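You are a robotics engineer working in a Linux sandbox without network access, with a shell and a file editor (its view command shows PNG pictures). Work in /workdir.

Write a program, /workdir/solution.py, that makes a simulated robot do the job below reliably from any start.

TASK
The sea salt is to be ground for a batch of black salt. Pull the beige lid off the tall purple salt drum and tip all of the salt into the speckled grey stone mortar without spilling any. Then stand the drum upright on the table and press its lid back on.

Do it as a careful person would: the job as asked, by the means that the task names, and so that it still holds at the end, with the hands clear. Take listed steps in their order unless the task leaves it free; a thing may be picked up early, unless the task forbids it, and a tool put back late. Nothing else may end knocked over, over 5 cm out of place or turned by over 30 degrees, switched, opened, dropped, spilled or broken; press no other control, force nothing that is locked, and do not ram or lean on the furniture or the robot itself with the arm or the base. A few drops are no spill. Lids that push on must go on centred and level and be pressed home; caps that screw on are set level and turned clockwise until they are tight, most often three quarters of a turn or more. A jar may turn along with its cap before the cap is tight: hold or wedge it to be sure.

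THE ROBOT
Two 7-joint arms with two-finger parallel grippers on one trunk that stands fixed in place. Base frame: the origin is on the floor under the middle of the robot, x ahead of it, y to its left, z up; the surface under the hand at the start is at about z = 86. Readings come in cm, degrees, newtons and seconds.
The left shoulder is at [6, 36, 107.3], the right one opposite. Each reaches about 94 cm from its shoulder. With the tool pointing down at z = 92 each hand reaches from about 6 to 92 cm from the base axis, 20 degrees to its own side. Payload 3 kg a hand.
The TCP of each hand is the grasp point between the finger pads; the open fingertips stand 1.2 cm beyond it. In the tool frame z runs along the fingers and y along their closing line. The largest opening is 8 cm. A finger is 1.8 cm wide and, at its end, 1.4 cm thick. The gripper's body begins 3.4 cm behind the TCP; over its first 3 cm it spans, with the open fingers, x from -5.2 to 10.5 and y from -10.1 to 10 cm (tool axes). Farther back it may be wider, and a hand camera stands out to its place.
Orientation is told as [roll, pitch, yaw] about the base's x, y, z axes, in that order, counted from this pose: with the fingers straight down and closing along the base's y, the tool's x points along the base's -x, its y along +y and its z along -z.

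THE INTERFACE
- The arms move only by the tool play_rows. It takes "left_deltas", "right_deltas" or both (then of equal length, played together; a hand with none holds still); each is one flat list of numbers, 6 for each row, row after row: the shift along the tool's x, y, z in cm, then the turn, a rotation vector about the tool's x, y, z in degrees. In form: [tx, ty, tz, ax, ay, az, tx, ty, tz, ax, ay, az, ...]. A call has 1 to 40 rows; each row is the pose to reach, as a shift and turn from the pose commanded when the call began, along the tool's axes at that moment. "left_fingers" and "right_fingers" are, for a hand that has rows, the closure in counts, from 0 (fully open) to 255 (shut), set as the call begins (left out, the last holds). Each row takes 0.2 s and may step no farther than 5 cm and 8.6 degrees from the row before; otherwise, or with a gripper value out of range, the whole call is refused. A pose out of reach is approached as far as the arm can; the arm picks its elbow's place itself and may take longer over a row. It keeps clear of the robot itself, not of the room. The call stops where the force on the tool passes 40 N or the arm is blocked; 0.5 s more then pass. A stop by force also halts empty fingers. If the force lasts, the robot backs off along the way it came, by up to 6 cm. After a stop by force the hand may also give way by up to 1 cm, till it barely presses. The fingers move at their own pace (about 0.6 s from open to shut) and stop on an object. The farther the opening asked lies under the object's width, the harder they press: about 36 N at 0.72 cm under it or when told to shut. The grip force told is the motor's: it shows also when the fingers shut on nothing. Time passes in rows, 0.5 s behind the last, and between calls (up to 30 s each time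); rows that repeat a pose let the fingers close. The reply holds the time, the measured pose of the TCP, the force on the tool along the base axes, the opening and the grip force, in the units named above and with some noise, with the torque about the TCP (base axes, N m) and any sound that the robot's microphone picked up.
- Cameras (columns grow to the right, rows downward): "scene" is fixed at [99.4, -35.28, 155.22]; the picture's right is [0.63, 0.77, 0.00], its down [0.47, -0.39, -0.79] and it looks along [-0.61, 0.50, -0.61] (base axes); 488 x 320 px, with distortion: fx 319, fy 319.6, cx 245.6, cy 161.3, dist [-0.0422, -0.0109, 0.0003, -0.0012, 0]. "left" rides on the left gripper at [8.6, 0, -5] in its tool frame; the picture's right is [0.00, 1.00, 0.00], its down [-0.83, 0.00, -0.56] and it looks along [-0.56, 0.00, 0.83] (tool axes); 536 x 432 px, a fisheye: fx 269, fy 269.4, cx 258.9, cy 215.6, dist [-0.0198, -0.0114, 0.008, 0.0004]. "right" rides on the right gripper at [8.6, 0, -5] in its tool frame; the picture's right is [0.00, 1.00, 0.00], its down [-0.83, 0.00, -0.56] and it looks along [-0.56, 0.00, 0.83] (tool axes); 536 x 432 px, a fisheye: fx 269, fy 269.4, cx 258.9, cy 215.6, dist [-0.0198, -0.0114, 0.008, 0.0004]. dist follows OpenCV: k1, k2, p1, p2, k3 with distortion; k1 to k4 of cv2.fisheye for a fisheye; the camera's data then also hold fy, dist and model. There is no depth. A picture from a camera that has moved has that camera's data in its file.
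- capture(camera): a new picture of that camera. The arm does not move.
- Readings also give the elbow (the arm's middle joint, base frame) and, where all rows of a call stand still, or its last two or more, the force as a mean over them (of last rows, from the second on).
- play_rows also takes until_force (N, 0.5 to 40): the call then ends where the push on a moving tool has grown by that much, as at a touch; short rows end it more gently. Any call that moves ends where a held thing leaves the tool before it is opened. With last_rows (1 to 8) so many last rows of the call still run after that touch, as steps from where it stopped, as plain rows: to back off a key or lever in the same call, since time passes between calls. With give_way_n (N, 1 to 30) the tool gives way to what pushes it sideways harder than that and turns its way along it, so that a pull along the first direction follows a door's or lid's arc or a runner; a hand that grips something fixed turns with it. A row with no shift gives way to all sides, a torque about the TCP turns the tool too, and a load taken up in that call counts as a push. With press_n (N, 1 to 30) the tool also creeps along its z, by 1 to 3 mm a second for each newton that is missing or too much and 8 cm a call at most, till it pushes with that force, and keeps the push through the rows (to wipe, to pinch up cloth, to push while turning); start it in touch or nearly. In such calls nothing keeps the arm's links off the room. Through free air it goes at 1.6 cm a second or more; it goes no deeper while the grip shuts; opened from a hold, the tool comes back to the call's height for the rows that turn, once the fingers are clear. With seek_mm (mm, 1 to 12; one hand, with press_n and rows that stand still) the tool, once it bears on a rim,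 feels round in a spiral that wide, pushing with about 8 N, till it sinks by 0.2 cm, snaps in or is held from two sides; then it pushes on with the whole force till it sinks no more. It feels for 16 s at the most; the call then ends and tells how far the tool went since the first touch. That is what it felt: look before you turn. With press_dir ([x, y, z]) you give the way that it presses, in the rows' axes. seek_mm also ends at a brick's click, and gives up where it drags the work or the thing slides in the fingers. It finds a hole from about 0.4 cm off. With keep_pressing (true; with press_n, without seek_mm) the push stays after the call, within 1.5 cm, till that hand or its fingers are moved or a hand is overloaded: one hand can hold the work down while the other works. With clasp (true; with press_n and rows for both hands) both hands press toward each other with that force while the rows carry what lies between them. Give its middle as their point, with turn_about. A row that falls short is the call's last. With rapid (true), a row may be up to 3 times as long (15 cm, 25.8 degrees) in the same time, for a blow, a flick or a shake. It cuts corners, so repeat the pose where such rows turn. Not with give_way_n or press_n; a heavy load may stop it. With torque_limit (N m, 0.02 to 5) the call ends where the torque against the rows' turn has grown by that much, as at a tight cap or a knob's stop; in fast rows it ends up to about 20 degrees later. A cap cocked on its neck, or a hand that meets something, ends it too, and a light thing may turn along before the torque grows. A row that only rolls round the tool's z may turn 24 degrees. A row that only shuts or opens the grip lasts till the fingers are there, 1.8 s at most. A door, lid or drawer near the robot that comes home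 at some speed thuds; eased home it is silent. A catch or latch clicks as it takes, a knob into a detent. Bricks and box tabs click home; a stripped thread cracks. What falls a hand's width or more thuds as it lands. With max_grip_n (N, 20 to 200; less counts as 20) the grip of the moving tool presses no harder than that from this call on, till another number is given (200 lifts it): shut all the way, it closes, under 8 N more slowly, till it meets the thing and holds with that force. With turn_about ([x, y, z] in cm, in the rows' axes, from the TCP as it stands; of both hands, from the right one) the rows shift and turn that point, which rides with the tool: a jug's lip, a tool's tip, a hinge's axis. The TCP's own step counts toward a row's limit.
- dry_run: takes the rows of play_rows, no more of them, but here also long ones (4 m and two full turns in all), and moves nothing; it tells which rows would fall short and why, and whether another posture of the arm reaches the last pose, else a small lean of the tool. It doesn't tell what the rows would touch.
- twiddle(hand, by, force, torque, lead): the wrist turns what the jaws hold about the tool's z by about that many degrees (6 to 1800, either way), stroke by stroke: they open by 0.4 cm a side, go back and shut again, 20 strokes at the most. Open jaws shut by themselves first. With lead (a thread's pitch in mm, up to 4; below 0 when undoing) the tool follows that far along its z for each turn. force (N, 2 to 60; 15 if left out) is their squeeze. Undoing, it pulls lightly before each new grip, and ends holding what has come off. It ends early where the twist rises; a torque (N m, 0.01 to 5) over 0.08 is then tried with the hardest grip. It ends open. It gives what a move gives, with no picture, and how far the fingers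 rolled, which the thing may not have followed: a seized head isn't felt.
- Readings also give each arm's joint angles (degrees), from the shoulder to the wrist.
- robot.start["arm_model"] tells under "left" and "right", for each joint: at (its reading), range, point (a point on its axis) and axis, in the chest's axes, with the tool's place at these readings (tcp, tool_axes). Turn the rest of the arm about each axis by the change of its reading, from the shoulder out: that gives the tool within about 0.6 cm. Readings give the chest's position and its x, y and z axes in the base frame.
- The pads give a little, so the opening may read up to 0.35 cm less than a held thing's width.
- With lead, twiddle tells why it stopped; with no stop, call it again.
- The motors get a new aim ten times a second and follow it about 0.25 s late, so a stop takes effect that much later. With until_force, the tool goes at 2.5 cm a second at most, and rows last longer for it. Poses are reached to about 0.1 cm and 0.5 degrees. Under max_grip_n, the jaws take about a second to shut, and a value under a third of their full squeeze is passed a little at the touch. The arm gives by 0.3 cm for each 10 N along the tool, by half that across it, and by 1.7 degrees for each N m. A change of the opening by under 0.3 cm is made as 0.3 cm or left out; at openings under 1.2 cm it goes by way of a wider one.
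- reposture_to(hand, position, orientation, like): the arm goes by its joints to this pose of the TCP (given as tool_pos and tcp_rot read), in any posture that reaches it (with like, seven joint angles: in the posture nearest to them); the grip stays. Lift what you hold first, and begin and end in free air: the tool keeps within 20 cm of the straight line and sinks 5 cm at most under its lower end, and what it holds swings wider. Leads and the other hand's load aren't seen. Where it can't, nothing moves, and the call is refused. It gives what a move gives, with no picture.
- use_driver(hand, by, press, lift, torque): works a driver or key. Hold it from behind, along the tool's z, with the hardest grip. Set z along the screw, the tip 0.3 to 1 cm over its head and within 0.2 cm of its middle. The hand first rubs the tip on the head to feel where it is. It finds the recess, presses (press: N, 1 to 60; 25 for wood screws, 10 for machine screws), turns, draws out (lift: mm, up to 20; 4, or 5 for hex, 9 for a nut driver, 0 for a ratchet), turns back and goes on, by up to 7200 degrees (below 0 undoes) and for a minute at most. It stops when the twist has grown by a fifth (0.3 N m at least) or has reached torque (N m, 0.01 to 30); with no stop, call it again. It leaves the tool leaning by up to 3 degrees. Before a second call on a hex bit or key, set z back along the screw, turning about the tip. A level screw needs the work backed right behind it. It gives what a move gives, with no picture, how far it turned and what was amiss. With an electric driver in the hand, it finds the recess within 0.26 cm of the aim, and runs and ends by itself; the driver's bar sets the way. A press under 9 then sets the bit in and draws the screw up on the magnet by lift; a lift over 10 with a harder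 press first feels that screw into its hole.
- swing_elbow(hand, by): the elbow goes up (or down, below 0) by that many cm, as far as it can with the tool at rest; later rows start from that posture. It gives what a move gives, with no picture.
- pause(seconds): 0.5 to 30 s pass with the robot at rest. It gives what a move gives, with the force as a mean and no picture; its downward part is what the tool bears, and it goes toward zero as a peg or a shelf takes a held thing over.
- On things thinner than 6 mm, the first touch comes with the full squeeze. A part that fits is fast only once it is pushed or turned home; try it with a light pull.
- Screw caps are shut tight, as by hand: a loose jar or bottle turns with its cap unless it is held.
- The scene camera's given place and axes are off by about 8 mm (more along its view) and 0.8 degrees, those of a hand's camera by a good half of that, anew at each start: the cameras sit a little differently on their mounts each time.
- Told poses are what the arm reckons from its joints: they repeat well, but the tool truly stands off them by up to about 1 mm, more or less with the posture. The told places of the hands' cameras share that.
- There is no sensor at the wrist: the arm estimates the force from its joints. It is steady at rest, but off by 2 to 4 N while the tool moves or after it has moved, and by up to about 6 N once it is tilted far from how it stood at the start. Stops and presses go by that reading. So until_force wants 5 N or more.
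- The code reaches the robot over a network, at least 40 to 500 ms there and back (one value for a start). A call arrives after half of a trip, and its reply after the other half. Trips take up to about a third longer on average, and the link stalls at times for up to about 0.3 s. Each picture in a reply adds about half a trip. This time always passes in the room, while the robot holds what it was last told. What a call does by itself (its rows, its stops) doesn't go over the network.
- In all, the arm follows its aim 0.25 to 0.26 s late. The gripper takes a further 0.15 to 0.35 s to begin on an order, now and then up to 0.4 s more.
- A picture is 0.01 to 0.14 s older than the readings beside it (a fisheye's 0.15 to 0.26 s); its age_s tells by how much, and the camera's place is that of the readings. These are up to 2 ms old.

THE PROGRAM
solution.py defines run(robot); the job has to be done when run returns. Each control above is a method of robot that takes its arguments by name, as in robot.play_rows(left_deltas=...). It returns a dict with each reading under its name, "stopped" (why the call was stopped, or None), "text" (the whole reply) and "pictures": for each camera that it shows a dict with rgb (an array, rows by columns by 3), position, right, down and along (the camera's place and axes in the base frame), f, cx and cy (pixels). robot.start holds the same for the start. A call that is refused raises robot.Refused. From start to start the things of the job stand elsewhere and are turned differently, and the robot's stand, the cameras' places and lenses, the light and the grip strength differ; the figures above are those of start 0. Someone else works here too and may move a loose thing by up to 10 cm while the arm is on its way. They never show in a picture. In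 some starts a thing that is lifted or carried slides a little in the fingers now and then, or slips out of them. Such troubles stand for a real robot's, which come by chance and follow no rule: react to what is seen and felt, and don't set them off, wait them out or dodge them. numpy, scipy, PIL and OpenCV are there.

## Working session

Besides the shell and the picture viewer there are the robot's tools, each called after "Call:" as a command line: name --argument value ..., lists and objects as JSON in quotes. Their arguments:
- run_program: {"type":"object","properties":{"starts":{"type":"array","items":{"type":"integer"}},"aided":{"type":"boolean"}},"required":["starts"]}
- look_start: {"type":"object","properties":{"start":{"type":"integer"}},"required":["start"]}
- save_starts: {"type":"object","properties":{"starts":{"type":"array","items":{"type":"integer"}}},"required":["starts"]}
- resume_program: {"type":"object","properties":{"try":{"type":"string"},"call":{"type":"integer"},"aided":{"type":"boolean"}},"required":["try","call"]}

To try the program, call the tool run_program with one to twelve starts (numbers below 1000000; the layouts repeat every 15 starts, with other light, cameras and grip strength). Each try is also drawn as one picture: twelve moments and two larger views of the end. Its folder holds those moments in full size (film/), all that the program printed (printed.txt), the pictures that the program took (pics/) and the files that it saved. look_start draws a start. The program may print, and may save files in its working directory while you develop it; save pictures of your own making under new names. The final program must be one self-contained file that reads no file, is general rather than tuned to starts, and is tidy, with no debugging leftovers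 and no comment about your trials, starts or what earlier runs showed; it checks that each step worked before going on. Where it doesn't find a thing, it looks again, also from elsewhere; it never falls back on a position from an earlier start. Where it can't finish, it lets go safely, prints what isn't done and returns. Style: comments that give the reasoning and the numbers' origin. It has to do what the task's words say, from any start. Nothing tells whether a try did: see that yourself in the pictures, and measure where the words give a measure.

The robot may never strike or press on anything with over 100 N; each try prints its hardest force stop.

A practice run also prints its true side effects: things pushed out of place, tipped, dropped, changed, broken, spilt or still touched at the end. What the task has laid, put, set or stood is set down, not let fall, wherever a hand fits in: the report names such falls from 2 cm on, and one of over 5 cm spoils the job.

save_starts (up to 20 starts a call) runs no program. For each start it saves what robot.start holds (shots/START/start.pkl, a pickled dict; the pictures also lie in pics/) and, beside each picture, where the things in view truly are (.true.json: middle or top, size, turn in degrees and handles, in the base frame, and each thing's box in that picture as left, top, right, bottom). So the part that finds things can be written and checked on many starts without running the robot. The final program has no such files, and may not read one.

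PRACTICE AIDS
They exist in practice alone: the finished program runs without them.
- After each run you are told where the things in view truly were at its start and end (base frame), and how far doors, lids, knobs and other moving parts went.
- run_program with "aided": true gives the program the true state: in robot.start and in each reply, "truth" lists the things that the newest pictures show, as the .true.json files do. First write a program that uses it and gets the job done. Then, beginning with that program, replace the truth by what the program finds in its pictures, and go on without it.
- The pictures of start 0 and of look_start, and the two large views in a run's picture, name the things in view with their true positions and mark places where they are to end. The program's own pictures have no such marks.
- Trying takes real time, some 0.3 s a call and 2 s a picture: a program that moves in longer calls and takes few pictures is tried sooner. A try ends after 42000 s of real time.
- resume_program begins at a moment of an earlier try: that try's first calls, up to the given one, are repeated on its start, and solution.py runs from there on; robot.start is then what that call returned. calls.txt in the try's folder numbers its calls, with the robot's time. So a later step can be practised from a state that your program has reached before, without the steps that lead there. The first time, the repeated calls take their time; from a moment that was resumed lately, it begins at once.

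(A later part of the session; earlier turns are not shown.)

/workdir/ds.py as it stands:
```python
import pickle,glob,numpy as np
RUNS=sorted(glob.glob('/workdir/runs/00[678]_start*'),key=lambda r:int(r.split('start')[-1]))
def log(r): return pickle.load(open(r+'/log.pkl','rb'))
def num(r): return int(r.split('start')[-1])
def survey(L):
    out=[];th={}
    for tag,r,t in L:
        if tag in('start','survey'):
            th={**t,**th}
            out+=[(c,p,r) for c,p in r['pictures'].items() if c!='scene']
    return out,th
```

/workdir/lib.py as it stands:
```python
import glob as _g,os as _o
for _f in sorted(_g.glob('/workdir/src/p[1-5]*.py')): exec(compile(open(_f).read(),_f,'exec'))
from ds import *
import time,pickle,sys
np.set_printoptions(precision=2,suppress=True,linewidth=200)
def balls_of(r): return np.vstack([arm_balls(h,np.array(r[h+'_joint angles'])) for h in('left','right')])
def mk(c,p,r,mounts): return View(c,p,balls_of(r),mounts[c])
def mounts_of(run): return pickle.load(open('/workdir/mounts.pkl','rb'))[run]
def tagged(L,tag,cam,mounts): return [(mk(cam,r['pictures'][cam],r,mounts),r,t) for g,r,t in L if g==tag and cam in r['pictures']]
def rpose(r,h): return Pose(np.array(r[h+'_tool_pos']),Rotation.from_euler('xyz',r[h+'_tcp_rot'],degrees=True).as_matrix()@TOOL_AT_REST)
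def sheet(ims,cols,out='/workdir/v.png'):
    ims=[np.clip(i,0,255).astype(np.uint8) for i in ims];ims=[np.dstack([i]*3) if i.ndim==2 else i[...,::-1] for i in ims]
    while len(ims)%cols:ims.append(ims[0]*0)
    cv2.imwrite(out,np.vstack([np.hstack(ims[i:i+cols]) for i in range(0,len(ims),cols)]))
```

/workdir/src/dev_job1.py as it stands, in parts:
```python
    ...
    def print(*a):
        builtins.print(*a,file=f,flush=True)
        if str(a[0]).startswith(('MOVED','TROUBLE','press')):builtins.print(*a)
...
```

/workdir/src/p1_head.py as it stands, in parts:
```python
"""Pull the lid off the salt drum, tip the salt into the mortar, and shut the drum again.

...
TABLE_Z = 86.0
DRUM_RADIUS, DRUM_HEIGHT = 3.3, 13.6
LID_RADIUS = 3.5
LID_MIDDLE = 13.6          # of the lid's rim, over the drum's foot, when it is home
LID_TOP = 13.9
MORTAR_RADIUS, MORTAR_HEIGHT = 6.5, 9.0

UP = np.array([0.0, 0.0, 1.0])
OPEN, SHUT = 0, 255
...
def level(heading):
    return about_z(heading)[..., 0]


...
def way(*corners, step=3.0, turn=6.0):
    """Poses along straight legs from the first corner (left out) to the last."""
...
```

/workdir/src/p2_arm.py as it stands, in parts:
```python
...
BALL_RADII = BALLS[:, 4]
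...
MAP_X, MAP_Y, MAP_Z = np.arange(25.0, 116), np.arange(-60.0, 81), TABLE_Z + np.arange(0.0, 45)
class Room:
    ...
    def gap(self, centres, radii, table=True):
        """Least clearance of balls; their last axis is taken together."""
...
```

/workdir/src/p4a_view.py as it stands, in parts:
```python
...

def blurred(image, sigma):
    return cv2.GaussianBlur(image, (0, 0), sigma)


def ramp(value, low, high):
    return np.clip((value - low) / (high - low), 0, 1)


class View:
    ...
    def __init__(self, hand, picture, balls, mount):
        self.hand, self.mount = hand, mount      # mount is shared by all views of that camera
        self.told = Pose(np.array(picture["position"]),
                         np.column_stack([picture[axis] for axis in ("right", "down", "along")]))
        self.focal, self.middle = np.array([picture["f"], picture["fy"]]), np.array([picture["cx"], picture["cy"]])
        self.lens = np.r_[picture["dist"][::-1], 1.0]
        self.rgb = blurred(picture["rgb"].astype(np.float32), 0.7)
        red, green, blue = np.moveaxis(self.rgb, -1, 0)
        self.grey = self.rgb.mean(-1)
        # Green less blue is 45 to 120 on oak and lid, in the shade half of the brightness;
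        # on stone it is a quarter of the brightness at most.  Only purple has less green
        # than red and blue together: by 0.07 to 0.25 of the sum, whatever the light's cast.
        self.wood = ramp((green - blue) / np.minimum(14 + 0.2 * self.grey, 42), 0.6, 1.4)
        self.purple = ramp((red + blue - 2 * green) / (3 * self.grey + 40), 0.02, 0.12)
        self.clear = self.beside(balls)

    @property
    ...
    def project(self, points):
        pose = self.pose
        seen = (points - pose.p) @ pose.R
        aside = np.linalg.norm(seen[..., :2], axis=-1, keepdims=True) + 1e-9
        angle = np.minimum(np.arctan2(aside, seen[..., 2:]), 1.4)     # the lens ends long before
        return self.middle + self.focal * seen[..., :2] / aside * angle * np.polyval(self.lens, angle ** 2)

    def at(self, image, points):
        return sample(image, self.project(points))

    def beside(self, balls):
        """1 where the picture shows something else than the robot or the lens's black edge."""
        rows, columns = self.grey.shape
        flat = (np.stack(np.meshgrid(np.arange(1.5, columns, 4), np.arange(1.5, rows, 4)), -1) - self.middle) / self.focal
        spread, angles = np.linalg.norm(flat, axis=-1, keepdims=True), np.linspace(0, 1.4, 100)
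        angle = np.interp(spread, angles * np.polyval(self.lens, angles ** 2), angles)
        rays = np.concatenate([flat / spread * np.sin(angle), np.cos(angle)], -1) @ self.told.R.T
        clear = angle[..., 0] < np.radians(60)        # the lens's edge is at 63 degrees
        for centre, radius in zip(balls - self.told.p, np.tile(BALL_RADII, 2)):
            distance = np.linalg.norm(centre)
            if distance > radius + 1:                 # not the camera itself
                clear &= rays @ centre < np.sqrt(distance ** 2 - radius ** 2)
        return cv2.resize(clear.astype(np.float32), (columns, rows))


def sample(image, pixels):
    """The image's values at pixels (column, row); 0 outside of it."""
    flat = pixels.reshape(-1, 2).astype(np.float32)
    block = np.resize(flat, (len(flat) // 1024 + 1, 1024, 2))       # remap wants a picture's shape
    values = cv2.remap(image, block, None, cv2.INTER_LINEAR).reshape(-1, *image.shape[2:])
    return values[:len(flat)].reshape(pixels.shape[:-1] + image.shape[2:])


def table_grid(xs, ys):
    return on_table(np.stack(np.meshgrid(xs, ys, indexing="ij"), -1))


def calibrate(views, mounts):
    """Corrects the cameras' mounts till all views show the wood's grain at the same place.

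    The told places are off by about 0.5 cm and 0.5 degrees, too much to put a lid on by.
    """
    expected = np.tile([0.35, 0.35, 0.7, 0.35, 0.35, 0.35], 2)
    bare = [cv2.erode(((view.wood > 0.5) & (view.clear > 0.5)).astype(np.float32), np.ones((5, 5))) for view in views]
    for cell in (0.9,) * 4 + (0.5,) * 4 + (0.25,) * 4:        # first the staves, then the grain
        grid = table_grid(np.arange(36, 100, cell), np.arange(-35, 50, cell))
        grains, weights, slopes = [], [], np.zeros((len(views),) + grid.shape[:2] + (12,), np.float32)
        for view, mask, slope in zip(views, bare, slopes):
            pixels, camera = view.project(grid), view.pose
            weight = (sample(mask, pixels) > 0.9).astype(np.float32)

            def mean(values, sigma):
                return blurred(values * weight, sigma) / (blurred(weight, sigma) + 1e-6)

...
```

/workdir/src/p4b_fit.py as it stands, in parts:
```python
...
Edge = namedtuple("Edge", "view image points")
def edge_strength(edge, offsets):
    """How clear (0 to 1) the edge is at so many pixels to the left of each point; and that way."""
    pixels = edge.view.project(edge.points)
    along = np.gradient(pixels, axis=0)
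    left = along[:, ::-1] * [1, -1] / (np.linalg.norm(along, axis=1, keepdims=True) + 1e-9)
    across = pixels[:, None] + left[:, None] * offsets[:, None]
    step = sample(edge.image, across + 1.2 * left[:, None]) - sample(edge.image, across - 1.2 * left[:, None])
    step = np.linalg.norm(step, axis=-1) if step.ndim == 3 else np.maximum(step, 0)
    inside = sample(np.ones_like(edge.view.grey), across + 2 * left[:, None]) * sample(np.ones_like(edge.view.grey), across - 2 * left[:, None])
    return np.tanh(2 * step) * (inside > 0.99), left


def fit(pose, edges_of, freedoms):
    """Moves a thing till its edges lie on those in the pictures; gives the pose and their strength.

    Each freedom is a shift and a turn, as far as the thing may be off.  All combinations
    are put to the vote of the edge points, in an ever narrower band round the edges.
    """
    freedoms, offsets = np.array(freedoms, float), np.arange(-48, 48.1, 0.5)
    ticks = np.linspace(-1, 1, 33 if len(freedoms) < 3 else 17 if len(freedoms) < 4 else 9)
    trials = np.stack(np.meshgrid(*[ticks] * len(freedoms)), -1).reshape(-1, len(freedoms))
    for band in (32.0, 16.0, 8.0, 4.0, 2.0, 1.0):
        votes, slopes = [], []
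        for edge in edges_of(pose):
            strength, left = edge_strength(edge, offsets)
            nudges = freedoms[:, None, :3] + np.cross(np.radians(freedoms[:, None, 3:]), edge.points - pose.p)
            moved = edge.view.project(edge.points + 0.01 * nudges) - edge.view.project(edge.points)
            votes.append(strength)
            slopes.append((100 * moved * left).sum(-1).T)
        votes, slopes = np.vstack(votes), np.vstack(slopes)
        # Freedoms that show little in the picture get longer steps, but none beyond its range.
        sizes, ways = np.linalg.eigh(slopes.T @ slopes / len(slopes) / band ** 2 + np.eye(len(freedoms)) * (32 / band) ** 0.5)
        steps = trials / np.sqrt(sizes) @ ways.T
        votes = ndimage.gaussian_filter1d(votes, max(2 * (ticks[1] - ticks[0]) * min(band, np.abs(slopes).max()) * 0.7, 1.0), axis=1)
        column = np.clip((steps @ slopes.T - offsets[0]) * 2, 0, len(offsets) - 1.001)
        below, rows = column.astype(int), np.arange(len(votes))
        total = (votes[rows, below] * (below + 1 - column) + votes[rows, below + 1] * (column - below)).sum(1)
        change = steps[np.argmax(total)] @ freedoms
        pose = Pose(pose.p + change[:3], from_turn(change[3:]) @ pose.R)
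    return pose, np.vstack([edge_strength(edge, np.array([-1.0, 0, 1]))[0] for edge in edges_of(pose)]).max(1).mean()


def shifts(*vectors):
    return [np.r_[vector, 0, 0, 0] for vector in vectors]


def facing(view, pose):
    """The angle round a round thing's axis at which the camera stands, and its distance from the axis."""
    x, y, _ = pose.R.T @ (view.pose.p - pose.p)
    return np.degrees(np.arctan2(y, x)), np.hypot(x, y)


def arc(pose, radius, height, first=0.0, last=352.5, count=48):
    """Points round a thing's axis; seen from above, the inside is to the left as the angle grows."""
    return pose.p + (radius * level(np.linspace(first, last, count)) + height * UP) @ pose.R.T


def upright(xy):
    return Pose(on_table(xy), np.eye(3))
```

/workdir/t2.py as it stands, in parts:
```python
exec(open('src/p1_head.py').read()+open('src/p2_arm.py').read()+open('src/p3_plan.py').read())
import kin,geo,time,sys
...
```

View /workdir/v.png

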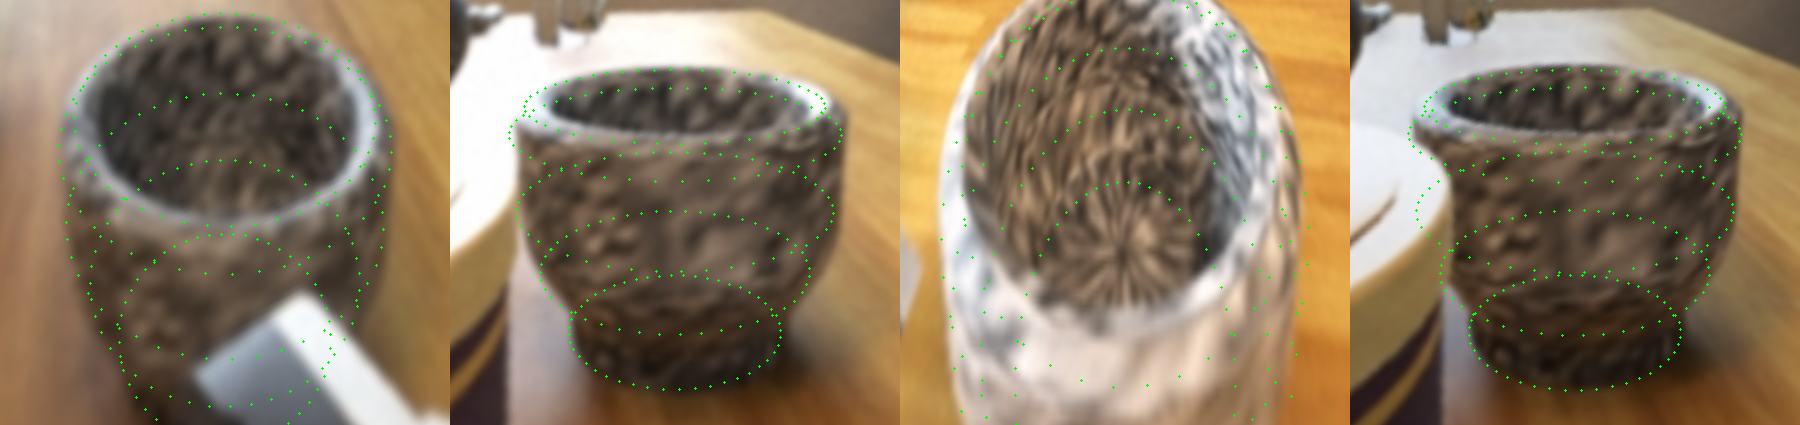

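```bash
cd /workdir/src; python3 - <<'E'
s=open('p4a_view.py').read()
s=s.replace("        self.clear = self.beside(balls)\n","        self.depth = self.depth_to(balls)\n")
a=s.index("    def beside(");b=s.index("def sample(")
s=s[:a]+'''    def sees(self, points):
        return np.linalg.norm(points - self.told.p, axis=-1) < self.at(self.depth, points)

    def depth_to(self, balls):
        """How far each pixel sees before the robot is in the way; 0 at the lens's black edge."""
        rows, columns = self.grey.shape
        flat = (np.stack(np.meshgrid(np.arange(1.5, columns, 4), np.arange(1.5, rows, 4)), -1) - self.middle) / self.focal
        spread, angles = np.linalg.norm(flat, axis=-1, keepdims=True), np.linspace(0, 1.4, 100)
        angle = np.interp(spread, angles * np.polyval(self.lens, angles ** 2), angles)
        rays = np.concatenate([flat / spread * np.sin(angle), np.cos(angle)], -1) @ self.pose.R.T
        depth = np.where(angle[..., 0] < np.radians(60), FAR, 0.0)        # the edge is at 63 degrees
        for centre, radius in zip(balls - self.pose.p, np.tile(BALL_RADII, 2)):
            touch = centre @ centre - radius ** 2
            if np.linalg.norm(centre) > radius + 2:       # not the camera itself
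                along = rays @ centre
                entry = along - np.sqrt(np.abs(along ** 2 - touch))
                depth = np.where(along > np.sqrt(touch), np.minimum(depth, entry), depth)
        depth = cv2.resize(depth.astype(np.float32), (columns, rows), interpolation=cv2.INTER_NEAREST)
        return np.pad(depth[3:-3, 3:-3], 3)


'''+s[b:]
s=s.replace("(view.clear > 0.5)","(view.depth == FAR)").replace("def blurred(","FAR = 200.0\n\n\ndef blurred(",1)
open('p4a_view.py','w').write(s)
s=open('p4b_fit.py').read()
a=s.index("    inside = sample(");b=s.index("def fit(")
s=s[:a]+'''    return np.tanh(2 * step) * edge.view.sees(edge.points)[:, None], left


def clearness(edges):
    """The mean strength of what is in sight of these edges; 0 if that is under a quarter of them."""
    seen = np.concatenate([edge.view.sees(edge.points) for edge in edges])
    strength = np.concatenate([edge_strength(edge, np.linspace(-1.5, 1.5, 5))[0].max(1) for edge in edges])
    return strength[seen].mean() if seen.mean() > 0.25 else 0.0


'''+s[b:]
s=s.replace("    return pose, np.vstack([edge_strength(edge, np.array([-1.0, 0, 1]))[0] for edge in edges_of(pose)]).max(1).mean()","    return pose, clearness(edges_of(pose))")
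open('p4b_fit.py','w').write(s)
E
cat > p4c_find.py <<'E'
# ---------------------------------------------------------------------------- the things

def wall_edges(view, pose, lid_on, lowest=0.0):
    """The outline of the drum's wall: up one side, under the lid or round the mouth, and down."""
    image = (view.purple + 1 - view.wood) / 2        # the white label counts half
    angle, distance = facing(view, pose)
    half = np.degrees(np.arccos(min(DRUM_RADIUS / distance, 0.95)))
    rise = np.outer(np.linspace(lowest + 0.3, LID_EDGE - 0.6, 16), pose.R[:, 2])
    foot = arc(pose, DRUM_RADIUS, 0.0, angle - half, angle + half, 16)
    lines = [foot[-1] + rise, foot[0] + rise[::-1]] + [foot] * (lowest == 0)
    if lid_on:
        lines.append(arc(pose, LID_RADIUS, LID_EDGE, angle + 0.85 * half, angle - 0.85 * half, 24))
    edges = [Edge(view, image, line) for line in lines]
    return edges if lid_on else edges + [Edge(view, view.purple, arc(pose, MOUTH_RADIUS, DRUM_HEIGHT)[::-1])]


def mortar_rings(pose):
    return np.vstack([arc(pose, radius, height) for height, radius in MORTAR_PROFILE])


def mortar_edges(view, pose):
    points = mortar_rings(pose)
    hull = cv2.convexHull(view.project(points).astype(np.float32), clockwise=True, returnPoints=False)[:, 0]
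    return [Edge(view, 1 - view.wood, points[hull])] if len(hull) > 2 else [Edge(view, view.wood, points[:3])]


def share_of(views, images, points_of):
    """The mean of the images over the points in sight (the last axis but one), in all views."""
    total, count = 0.0, 3.0      # a few points alone prove nothing
    for view, image in zip(views, images):
        points = points_of(view)
        seen = view.sees(points)
        total, count = total + (view.at(image, points) * seen).sum(-1), count + seen.sum(-1)
    return total / count


def drum_likeness(views, spots):
    """How purple the pictures are where the near wall of a drum at each spot would be."""
    def wall(view):
        toward = view.pose.p - spots
        angles = np.degrees(np.arctan2(toward[..., 1:2], toward[..., :1])) + np.repeat([-50.0, 0, 50], 5)
        return spots[..., None, :] + DRUM_RADIUS * level(angles) + np.outer(np.tile(np.linspace(1, 11.5, 5), 3), UP)
    return share_of(views, [view.purple for view in views], wall)


def mortar_likeness(views, spots):
    """How much the pictures show speckled stone at each spot, and none round it."""
    stones = []
    for view in views:
        # Speckles change the brightness by over 4 % nearly everywhere; iron, plastic and paper are smooth.
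        shade = np.log(view.grey + 10)
        rough = cv2.medianBlur((255 * ramp(np.abs(shade - blurred(shade, 2.5)), 0, 0.1)).astype(np.uint8), 9)
        stones.append((ramp(rough / 2550, 0.01, 0.03) * (1 - view.wood) * (1 - view.purple)).astype(np.float32))
    body = np.vstack([radius * level(np.arange(0, 360, 45)) + height * UP for height, radius in ((8, 5.3), (7, 3), (3, 3))])
    round_it = 8.5 * level(np.arange(0, 360, 30)) + 7 * UP
    return (share_of(views, stones, lambda view: spots[..., None, :] + body)
            - share_of(views, [1 - view.wood for view in views], lambda view: spots[..., None, :] + round_it))


Sighting = namedtuple("Sighting", "xy likeness clearness")


def locate(views, likeness, edges_of, near=None, within=14.0):
    """The best of the likeliest spots on the table, or near a place, once its outline is fitted."""
    spots = table_grid(MAP_X, MAP_Y) if near is None else table_grid(*(np.arange(-within, within + 0.5) + v for v in near))
    score = likeness(views, spots)
    peaks = np.argwhere(score == ndimage.maximum_filter(score, 7))
    found = []
    for peak in sorted(map(tuple, peaks), key=lambda peak: -score[peak])[:3]:
        pose, clear = fit(upright(spots[peak]), lambda pose: [edge for view in views for edge in edges_of(view, pose)],
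                          shifts((2.0, 0, 0), (0, 2.0, 0)))
        found.append(Sighting(pose.p[:2], likeness(views, pose.p), clear))
    return max(found, key=lambda sighting: sighting.likeness * sighting.clearness)


def outline_mask(view, points, margin):
    mask = np.zeros(view.grey.shape, np.uint8)
    if view.sees(points).any():
        cv2.fillConvexPoly(mask, cv2.convexHull(view.project(points).round().astype(np.int32)), 1)
    return cv2.dilate(mask, np.ones((2 * margin + 1,) * 2)) > 0


TALLEST = 24        # how high a thing is taken to be whose top no view shows against the table


def map_table(views, known):
    """The distance to the nearest other thing for each cell of the map, and where the table is.

    A cell is free if any view sees wood through it.  known holds the outlines (as points)
    of the things that are kept track of by themselves; they prove nothing either way.
    """
    grid = table_grid(MAP_X, MAP_Y)
    cells = grid[:, :, None] + np.outer(np.arange(TALLEST), UP)
    free, blocked = np.zeros((2,) + cells.shape[:3], bool)
    bare = []
    for view in views:
        hidden = np.any([outline_mask(view, points, 4) for points in known], axis=0)
        pixels, usable = view.project(cells), (view.depth == FAR) & ~hidden
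        wood = cv2.erode((view.wood > 0.5).astype(np.uint8), np.ones((3, 3))) > 0
        bare.append(sample((wood & usable).astype(np.float32), pixels) > 0.9)
        blocked |= sample((~wood & usable).astype(np.float32), pixels) > 0.5
    # The table is the hull of the largest patch of wood; the floor and chairs beyond it prove nothing.
    patches, _ = ndimage.label(ndimage.binary_opening(np.any(bare, axis=0)[..., 0], iterations=2))
    largest = np.argwhere(patches == 1 + np.argmax(np.bincount(patches.ravel())[1:]))
    table = cv2.fillConvexPoly(np.zeros(grid.shape[:2], np.uint8), cv2.convexHull(largest[:, ::-1].astype(np.int32)), 1) > 0
    solid = blocked & ~np.any(bare, axis=0) & ndimage.binary_erosion(table, iterations=2, border_value=1)[..., None]
    # Things stand on the table: keep the columns that begin within 6 cm of it and so have no gap.
    rooted = np.zeros_like(solid)
    for k in range(TALLEST):
        rooted[..., k] = solid[..., k] & (k <= 6 or rooted[..., k - 1])
    parts, _ = ndimage.label(rooted)
    kept = np.unique(parts[..., 0])
    heights = (np.isin(parts, kept[kept > 0]) * np.arange(1, TALLEST + 1)).max(-1)
    return ndimage.distance_transform_edt(MAP_Z - TABLE_Z >= heights[..., None]) - 0.7, table, heights


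E
python3 - <<'E'
s=open('p1_head.py').read()
s=s.replace('''DRUM_RADIUS, DRUM_HEIGHT = 3.3, 13.6
LID_RADIUS = 3.5
''','''DRUM_RADIUS, DRUM_HEIGHT = 3.23, 13.6
MOUTH_RADIUS = 3.05
LID_RADIUS = 3.42
LID_EDGE = 13.2            # the lid's lower edge, over the drum's foot, when it is home
''').replace('''MORTAR_RADIUS, MORTAR_HEIGHT = 6.5, 9.0
''','''MORTAR_RADIUS, MORTAR_HEIGHT = 6.5, 9.0
MORTAR_PROFILE = ((0, 4.2), (2.5, 5.2), (3.7, 5.8), (5, 6.2), (6.5, 6.4), (8, 6.4), (8.7, 6.2), (9, 5.9))   # height, radius
''')
open('p1_head.py','w').write(s)
E
cd ..; cat > c6.py <<'E'
from lib import *
ims=[]
for run in RUNS:
    L=log(run);m=mounts_of(run);V,th=survey(L);views=[mk(c,p,r,m) for c,p,r in V];t=time.time()
    D=np.array(th['salt drum']['centre'][:2]);M=np.array(th['mortar']['centre'][:2])
    de=lambda v,p:wall_edges(v,p,True)
    d=locate(views,drum_likeness,de);k=locate(views,mortar_likeness,mortar_edges)
    g=table_grid(MAP_X,MAP_Y);o1=drum_likeness(views,g)[np.linalg.norm(g[...,:2]-D,axis=-1)>8].max();o2=mortar_likeness(views,g)[np.linalg.norm(g[...,:2]-M,axis=-1)>8].max()
    print(num(run),'drum',d.xy-D,'%.2f(%.2f) %.2f'%(d.likeness,o1,d.clearness),np.array([clearness(de(v,upright(d.xy))) for v in views]),'mortar',k.xy-M,'%.2f(%.2f) %.2f'%(k.likeness,o2,k.clearness),np.array([clearness(mortar_edges(v,upright(k.xy))) for v in views]),'%.1fs'%(time.time()-t))
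    cl,table,H=map_table(views,[np.vstack([arc(upright(d.xy),3.5,h) for h in(0,14)]),mortar_rings(upright(k.xy))])
    im=cv2.applyColorMap((H*10.5).astype(np.uint8),cv2.COLORMAP_JET)[...,::-1].copy();im[H==0]=255;im[~table]=128
    im=cv2.resize(im,None,fx=2.6,fy=2.6,interpolation=cv2.INTER_NEAREST)
    for c,r in((D,3.3),(M,6.5)):cv2.circle(im,(int((c[1]+60.5)*2.6),int((c[0]-24.5)*2.6)),int(r*2.6),(0,0,0))
    cv2.putText(im,str(num(run)),(4,40),0,.6,(0,0,0));ims.append(im)
sheet(ims,5)
E
python3 c6.py
```

```text
0 drum [ 0.09 -0.07] 0.59(0.28) 0.67 [0.7  0.73 0.63 0.73 0.55] mortar [ 0.03 -0.13] 0.80(0.32) 0.91 [0.93 0.91 0.91 0.89 0.92] 2.1s
1 drum [-0.03 -0.16] 0.47(0.24) 0.58 [0.74 0.72 0.69 0.71 0.03] mortar [ 0.1  -0.09] 0.92(0.41) 0.82 [0.93 0.72 0.89 0.93 0.63] 2.0s
2 drum [-0.07 -0.26] 0.55(0.21) 0.60 [0.72 0.71 0.19 0.7  0.66] mortar [ 0.07 -0.31] 0.80(0.31) 0.89 [0.93 0.89 0.85 0.94 0.85] 2.0s
3 drum [-0.03 -0.02] 0.73(0.33) 0.72 [0.74 0.76 0.65 0.78 0.68] mortar [-0.09  0.06] 0.91(0.37) 0.89 [0.95 0.78 0.94 0.95 0.86] 1.9s
4 drum [-0.15 -0.18] 0.67(0.27) 0.73 [0.75 0.75 0.72 0.73 0.71] mortar [0.27 0.07] 0.70(0.32) 0.92 [0.95 0.91 0.95 0.95 0.84] 1.9s
5 drum [-0.21 -0.06] 0.90(0.34) 0.73 [0.76 0.76 0.72 0.73 0.66] mortar [0.05 0.12] 0.87(0.31) 0.92 [0.95 0.92 0.95 0.95 0.79] 1.9s
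6 drum [-0.13 -0.03] 0.55(0.43) 0.65 [0.7  0.75 0.44 0.67 0.67] mortar [0.16 0.22] 0.79(0.36) 0.83 [0.91 0.85 0.87 0.88 0.64] 1.9s
7 drum [ 0.05 -0.01] 0.65(0.48) 0.75 [0.75 0.79 0.76 0.74 0.7 ] mortar [0.11 0.14] 0.87(0.30) 0.82 [0.95 0.59 0.95 0.95 0.62] 1.9s
8 drum [ 0.08 -0.09] 0.62(0.31) 0.70 [0.74 0.69 0.71 0.74 0.59] mortar [ 0.06 -0.11] 0.82(0.26) 0.93 [0.95 0.9  0.95 0.94 0.91] 1.9s
10 drum [ 0.06 -0.16] 0.59(0.45) 0.59 [0.76 0.71 0.02 0.7  0.75] mortar [ 0.29 -0.11] 0.81(0.48) 0.90 [0.93 0.88 0.93 0.93 0.81] 1.9s
11 drum [-0.06 -0.03] 0.82(0.30) 0.76 [0.77 0.81 0.78 0.78 0.67] mortar [0.11 0.1 ] 0.82(0.30) 0.92 [0.94 0.88 0.94 0.94 0.89] 1.9s
12 drum [-0.19 -0.01] 0.71(0.23) 0.72 [0.76 0.71 0.68 0.74 0.69] mortar [-0.11 -0.18] 0.86(0.31) 0.92 [0.95 0.89 0.94 0.94 0.86] 1.8s
13 drum [-0.2  -0.15] 0.60(0.41) 0.75 [0.9  0.76 0.73 0.75 0.71] mortar [ 0.09 -0.15] 0.84(0.27) 0.93 [0.94 0.91 0.95 0.95 0.9 ] 1.9s
14 drum [0.04 0.07] 0.61(0.36) 0.64 [0.72 0.75 0.31 0.72 0.67] mortar [0.37 0.01] 0.77(0.30) 0.92 [0.93 0.93 0.91 0.94 0.88] 1.9s
15 drum [-0.04  0.11] 0.66(0.29) 0.68 [0.71 0.75 0.63 0.74 0.57] mortar [-0.04  0.14] 0.81(0.34) 0.91 [0.94 0.88 0.94 0.9  0.9 ] 1.9s
16 drum [-0.04  0.16] 0.46(0.22) 0.57 [0.68 0.73 0.7  0.72 0.01] mortar [0.03 0.05] 0.90(0.34) 0.84 [0.94 0.8  0.8  0.86 0.8 ] 2.1s
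17 drum [-0.07 -0.08] 0.61(0.33) 0.62 [0.77 0.76 0.14 0.75 0.69] mortar [ 0.15 -0.13] 0.73(0.28) 0.90 [0.93 0.88 0.92 0.93 0.86] 2.1s
18 drum [-0.07 -0.07] 0.68(0.31) 0.71 [0.73 0.74 0.65 0.78 0.66] mortar [-0.11  0.07] 0.95(0.47) 0.90 [0.95 0.82 0.95 0.95 0.81] 1.9s
19 drum [-0.06 -0.16] 0.71(0.39) 0.75 [0.78 0.81 0.71 0.72 0.74] mortar [0.27 0.09] 0.71(0.31) 0.90 [0.93 0.91 0.92 0.93 0.81] 2.0s
20 drum [-0.34 -0.21] 0.86(0.29) 0.72 [0.75 0.79 0.73 0.73 0.64] mortar [ 0.19 -0.07] 0.83(0.41) 0.92 [0.95 0.91 0.95 0.95 0.86] 1.9s
21 drum [-0.22 -0.03] 0.49(0.25) 0.65 [0.7  0.73 0.48 0.69 0.65] mortar [0.04 0.07] 0.82(0.47) 0.87 [0.93 0.86 0.88 0.91 0.76] 1.9s
22 drum [-0.36 -0.13] 0.58(0.38) 0.71 [0.73 0.74 0.72 0.74 0.65] mortar [-0.04 -0.18] 0.80(0.25) 0.85 [0.92 0.78 0.76 0.91 0.89] 1.9s
23 drum [ 0.05 -0.08] 0.60(0.29) 0.65 [0.67 0.68 0.66 0.69 0.56] mortar [0.17 0.21] 0.82(0.44) 0.87 [0.94 0.76 0.95 0.95 0.72] 1.9s
24 drum [ 0.04 -0.06] 0.56(0.38) 0.62 [0.74 0.7  0.64 0.75 0.29] mortar [0.39 0.01] 0.67(0.34) 0.92 [0.94 0.87 0.94 0.95 0.91] 2.0s
27 drum [-0.2  -0.04] 0.69(0.26) 0.74 [0.78 0.76 0.73 0.78 0.63] mortar [-0.25  0.25] 0.94(0.48) 0.81 [0.95 0.6  0.95 0.96 0.58] 2.0s
29 drum [-0.21 -0.12] 0.62(0.33) 0.62 [0.75 0.74 0.21 0.76 0.62] mortar [0.04 0.15] 0.79(0.30) 0.91 [0.94 0.8  0.93 0.94 0.91] 2.0s
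```

View /workdir/v.png

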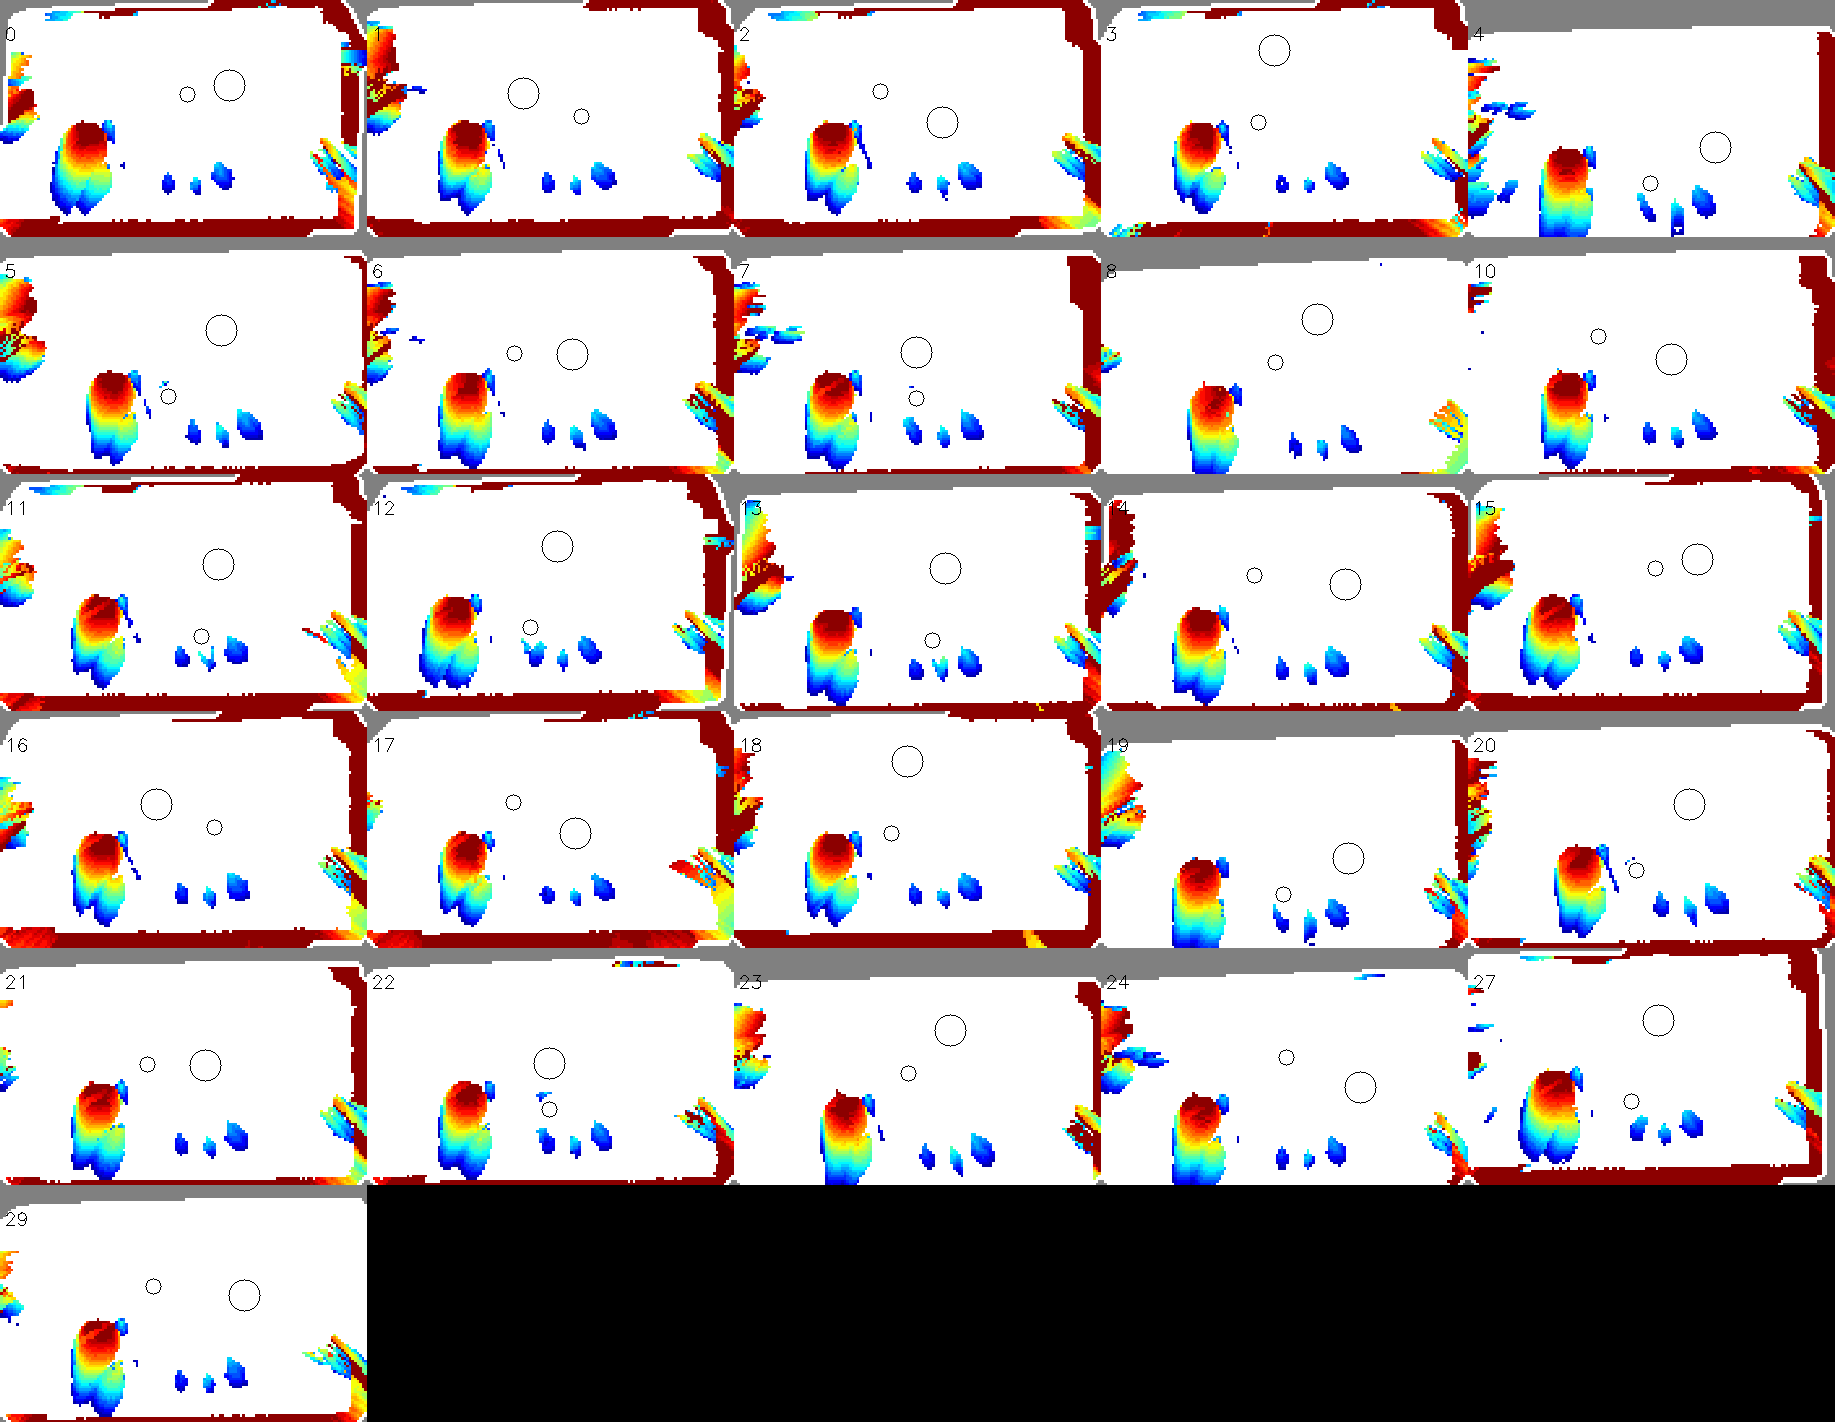

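```bash
cd /workdir; cat > c7.py <<'E'
from lib import *
ims=[]
for n in (1,13):
    run=[r for r in RUNS if num(r)==n][0];L=log(run);m=mounts_of(run);V,th=survey(L);views=[mk(c,p,r,m) for c,p,r in V]
    for v in views:
        im=v.rgb.copy();im[(v.wood>.5)]=im[(v.wood>.5)]*[.4,1,.4];im[v.depth<FAR]*=[.5,.5,1];ims.append(cv2.resize(im,None,fx=.72,fy=.72,interpolation=cv2.INTER_AREA))
sheet(ims,5)
E
python3 c7.py
```

```text
(no output)
```

View /workdir/v.png

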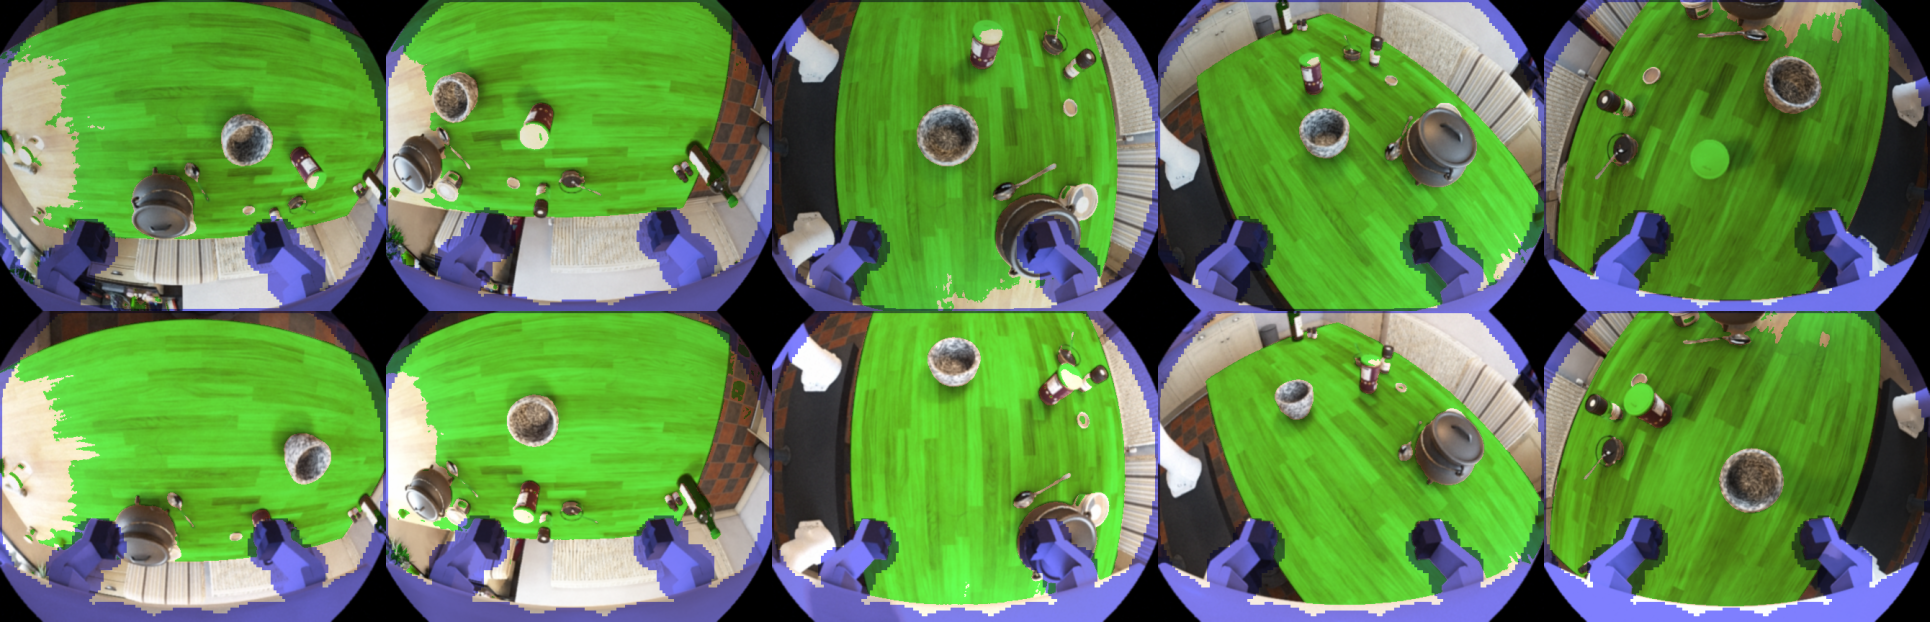

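```bash
cd /workdir/src; python3 - <<'E'
s=open('p4c_find.py').read()
a=s.index("    free, blocked = np.zeros");b=s.index("    # Things stand on")
s=s[:a]+'''    free, blocked = np.zeros((2,) + cells.shape[:3], int)
    for view in views:
        hidden = np.any([outline_mask(view, points, 4) for points in known], axis=0)
        pixels, usable = view.project(cells), (view.depth == FAR) & ~hidden
        # Wood-coloured strips under 11 pixels (2 cm) wide are labels, or show through glass.
        wood = cv2.dilate(cv2.erode((view.wood > 0.5).astype(np.uint8), np.ones((11, 11))), np.ones((9, 9))) > 0
        free += sample((wood & usable).astype(np.float32), pixels) > 0.9
        blocked += sample((~wood & usable).astype(np.float32), pixels) > 0.5
    # The table is the hull of the largest patch that most views show as wood.
    patches, _ = ndimage.label(ndimage.binary_opening((free > blocked)[..., 0] & (free[..., 0] > 1), iterations=2))
    largest = np.argwhere(patches == 1 + np.argmax(np.bincount(patches.ravel())[1:]))
    table = cv2.fillConvexPoly(np.zeros(grid.shape[:2], np.uint8), cv2.convexHull(largest[:, ::-1].astype(np.int32)), 1) > 0
    solid = (blocked > 0) & (free == 0) & ndimage.binary_erosion(table, iterations=2)[..., None]
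'''+s[b:]
open('p4c_find.py','w').write(s)
E
cd ..; sed -i 's/^    print(num(run),.drum/    0 and print(num(run),"drum/; s/0 and print(num(run),"drum.,/0 and print(num(run),"drum",/' c6.py; python3 c6.py
```

```text
(no output)
```

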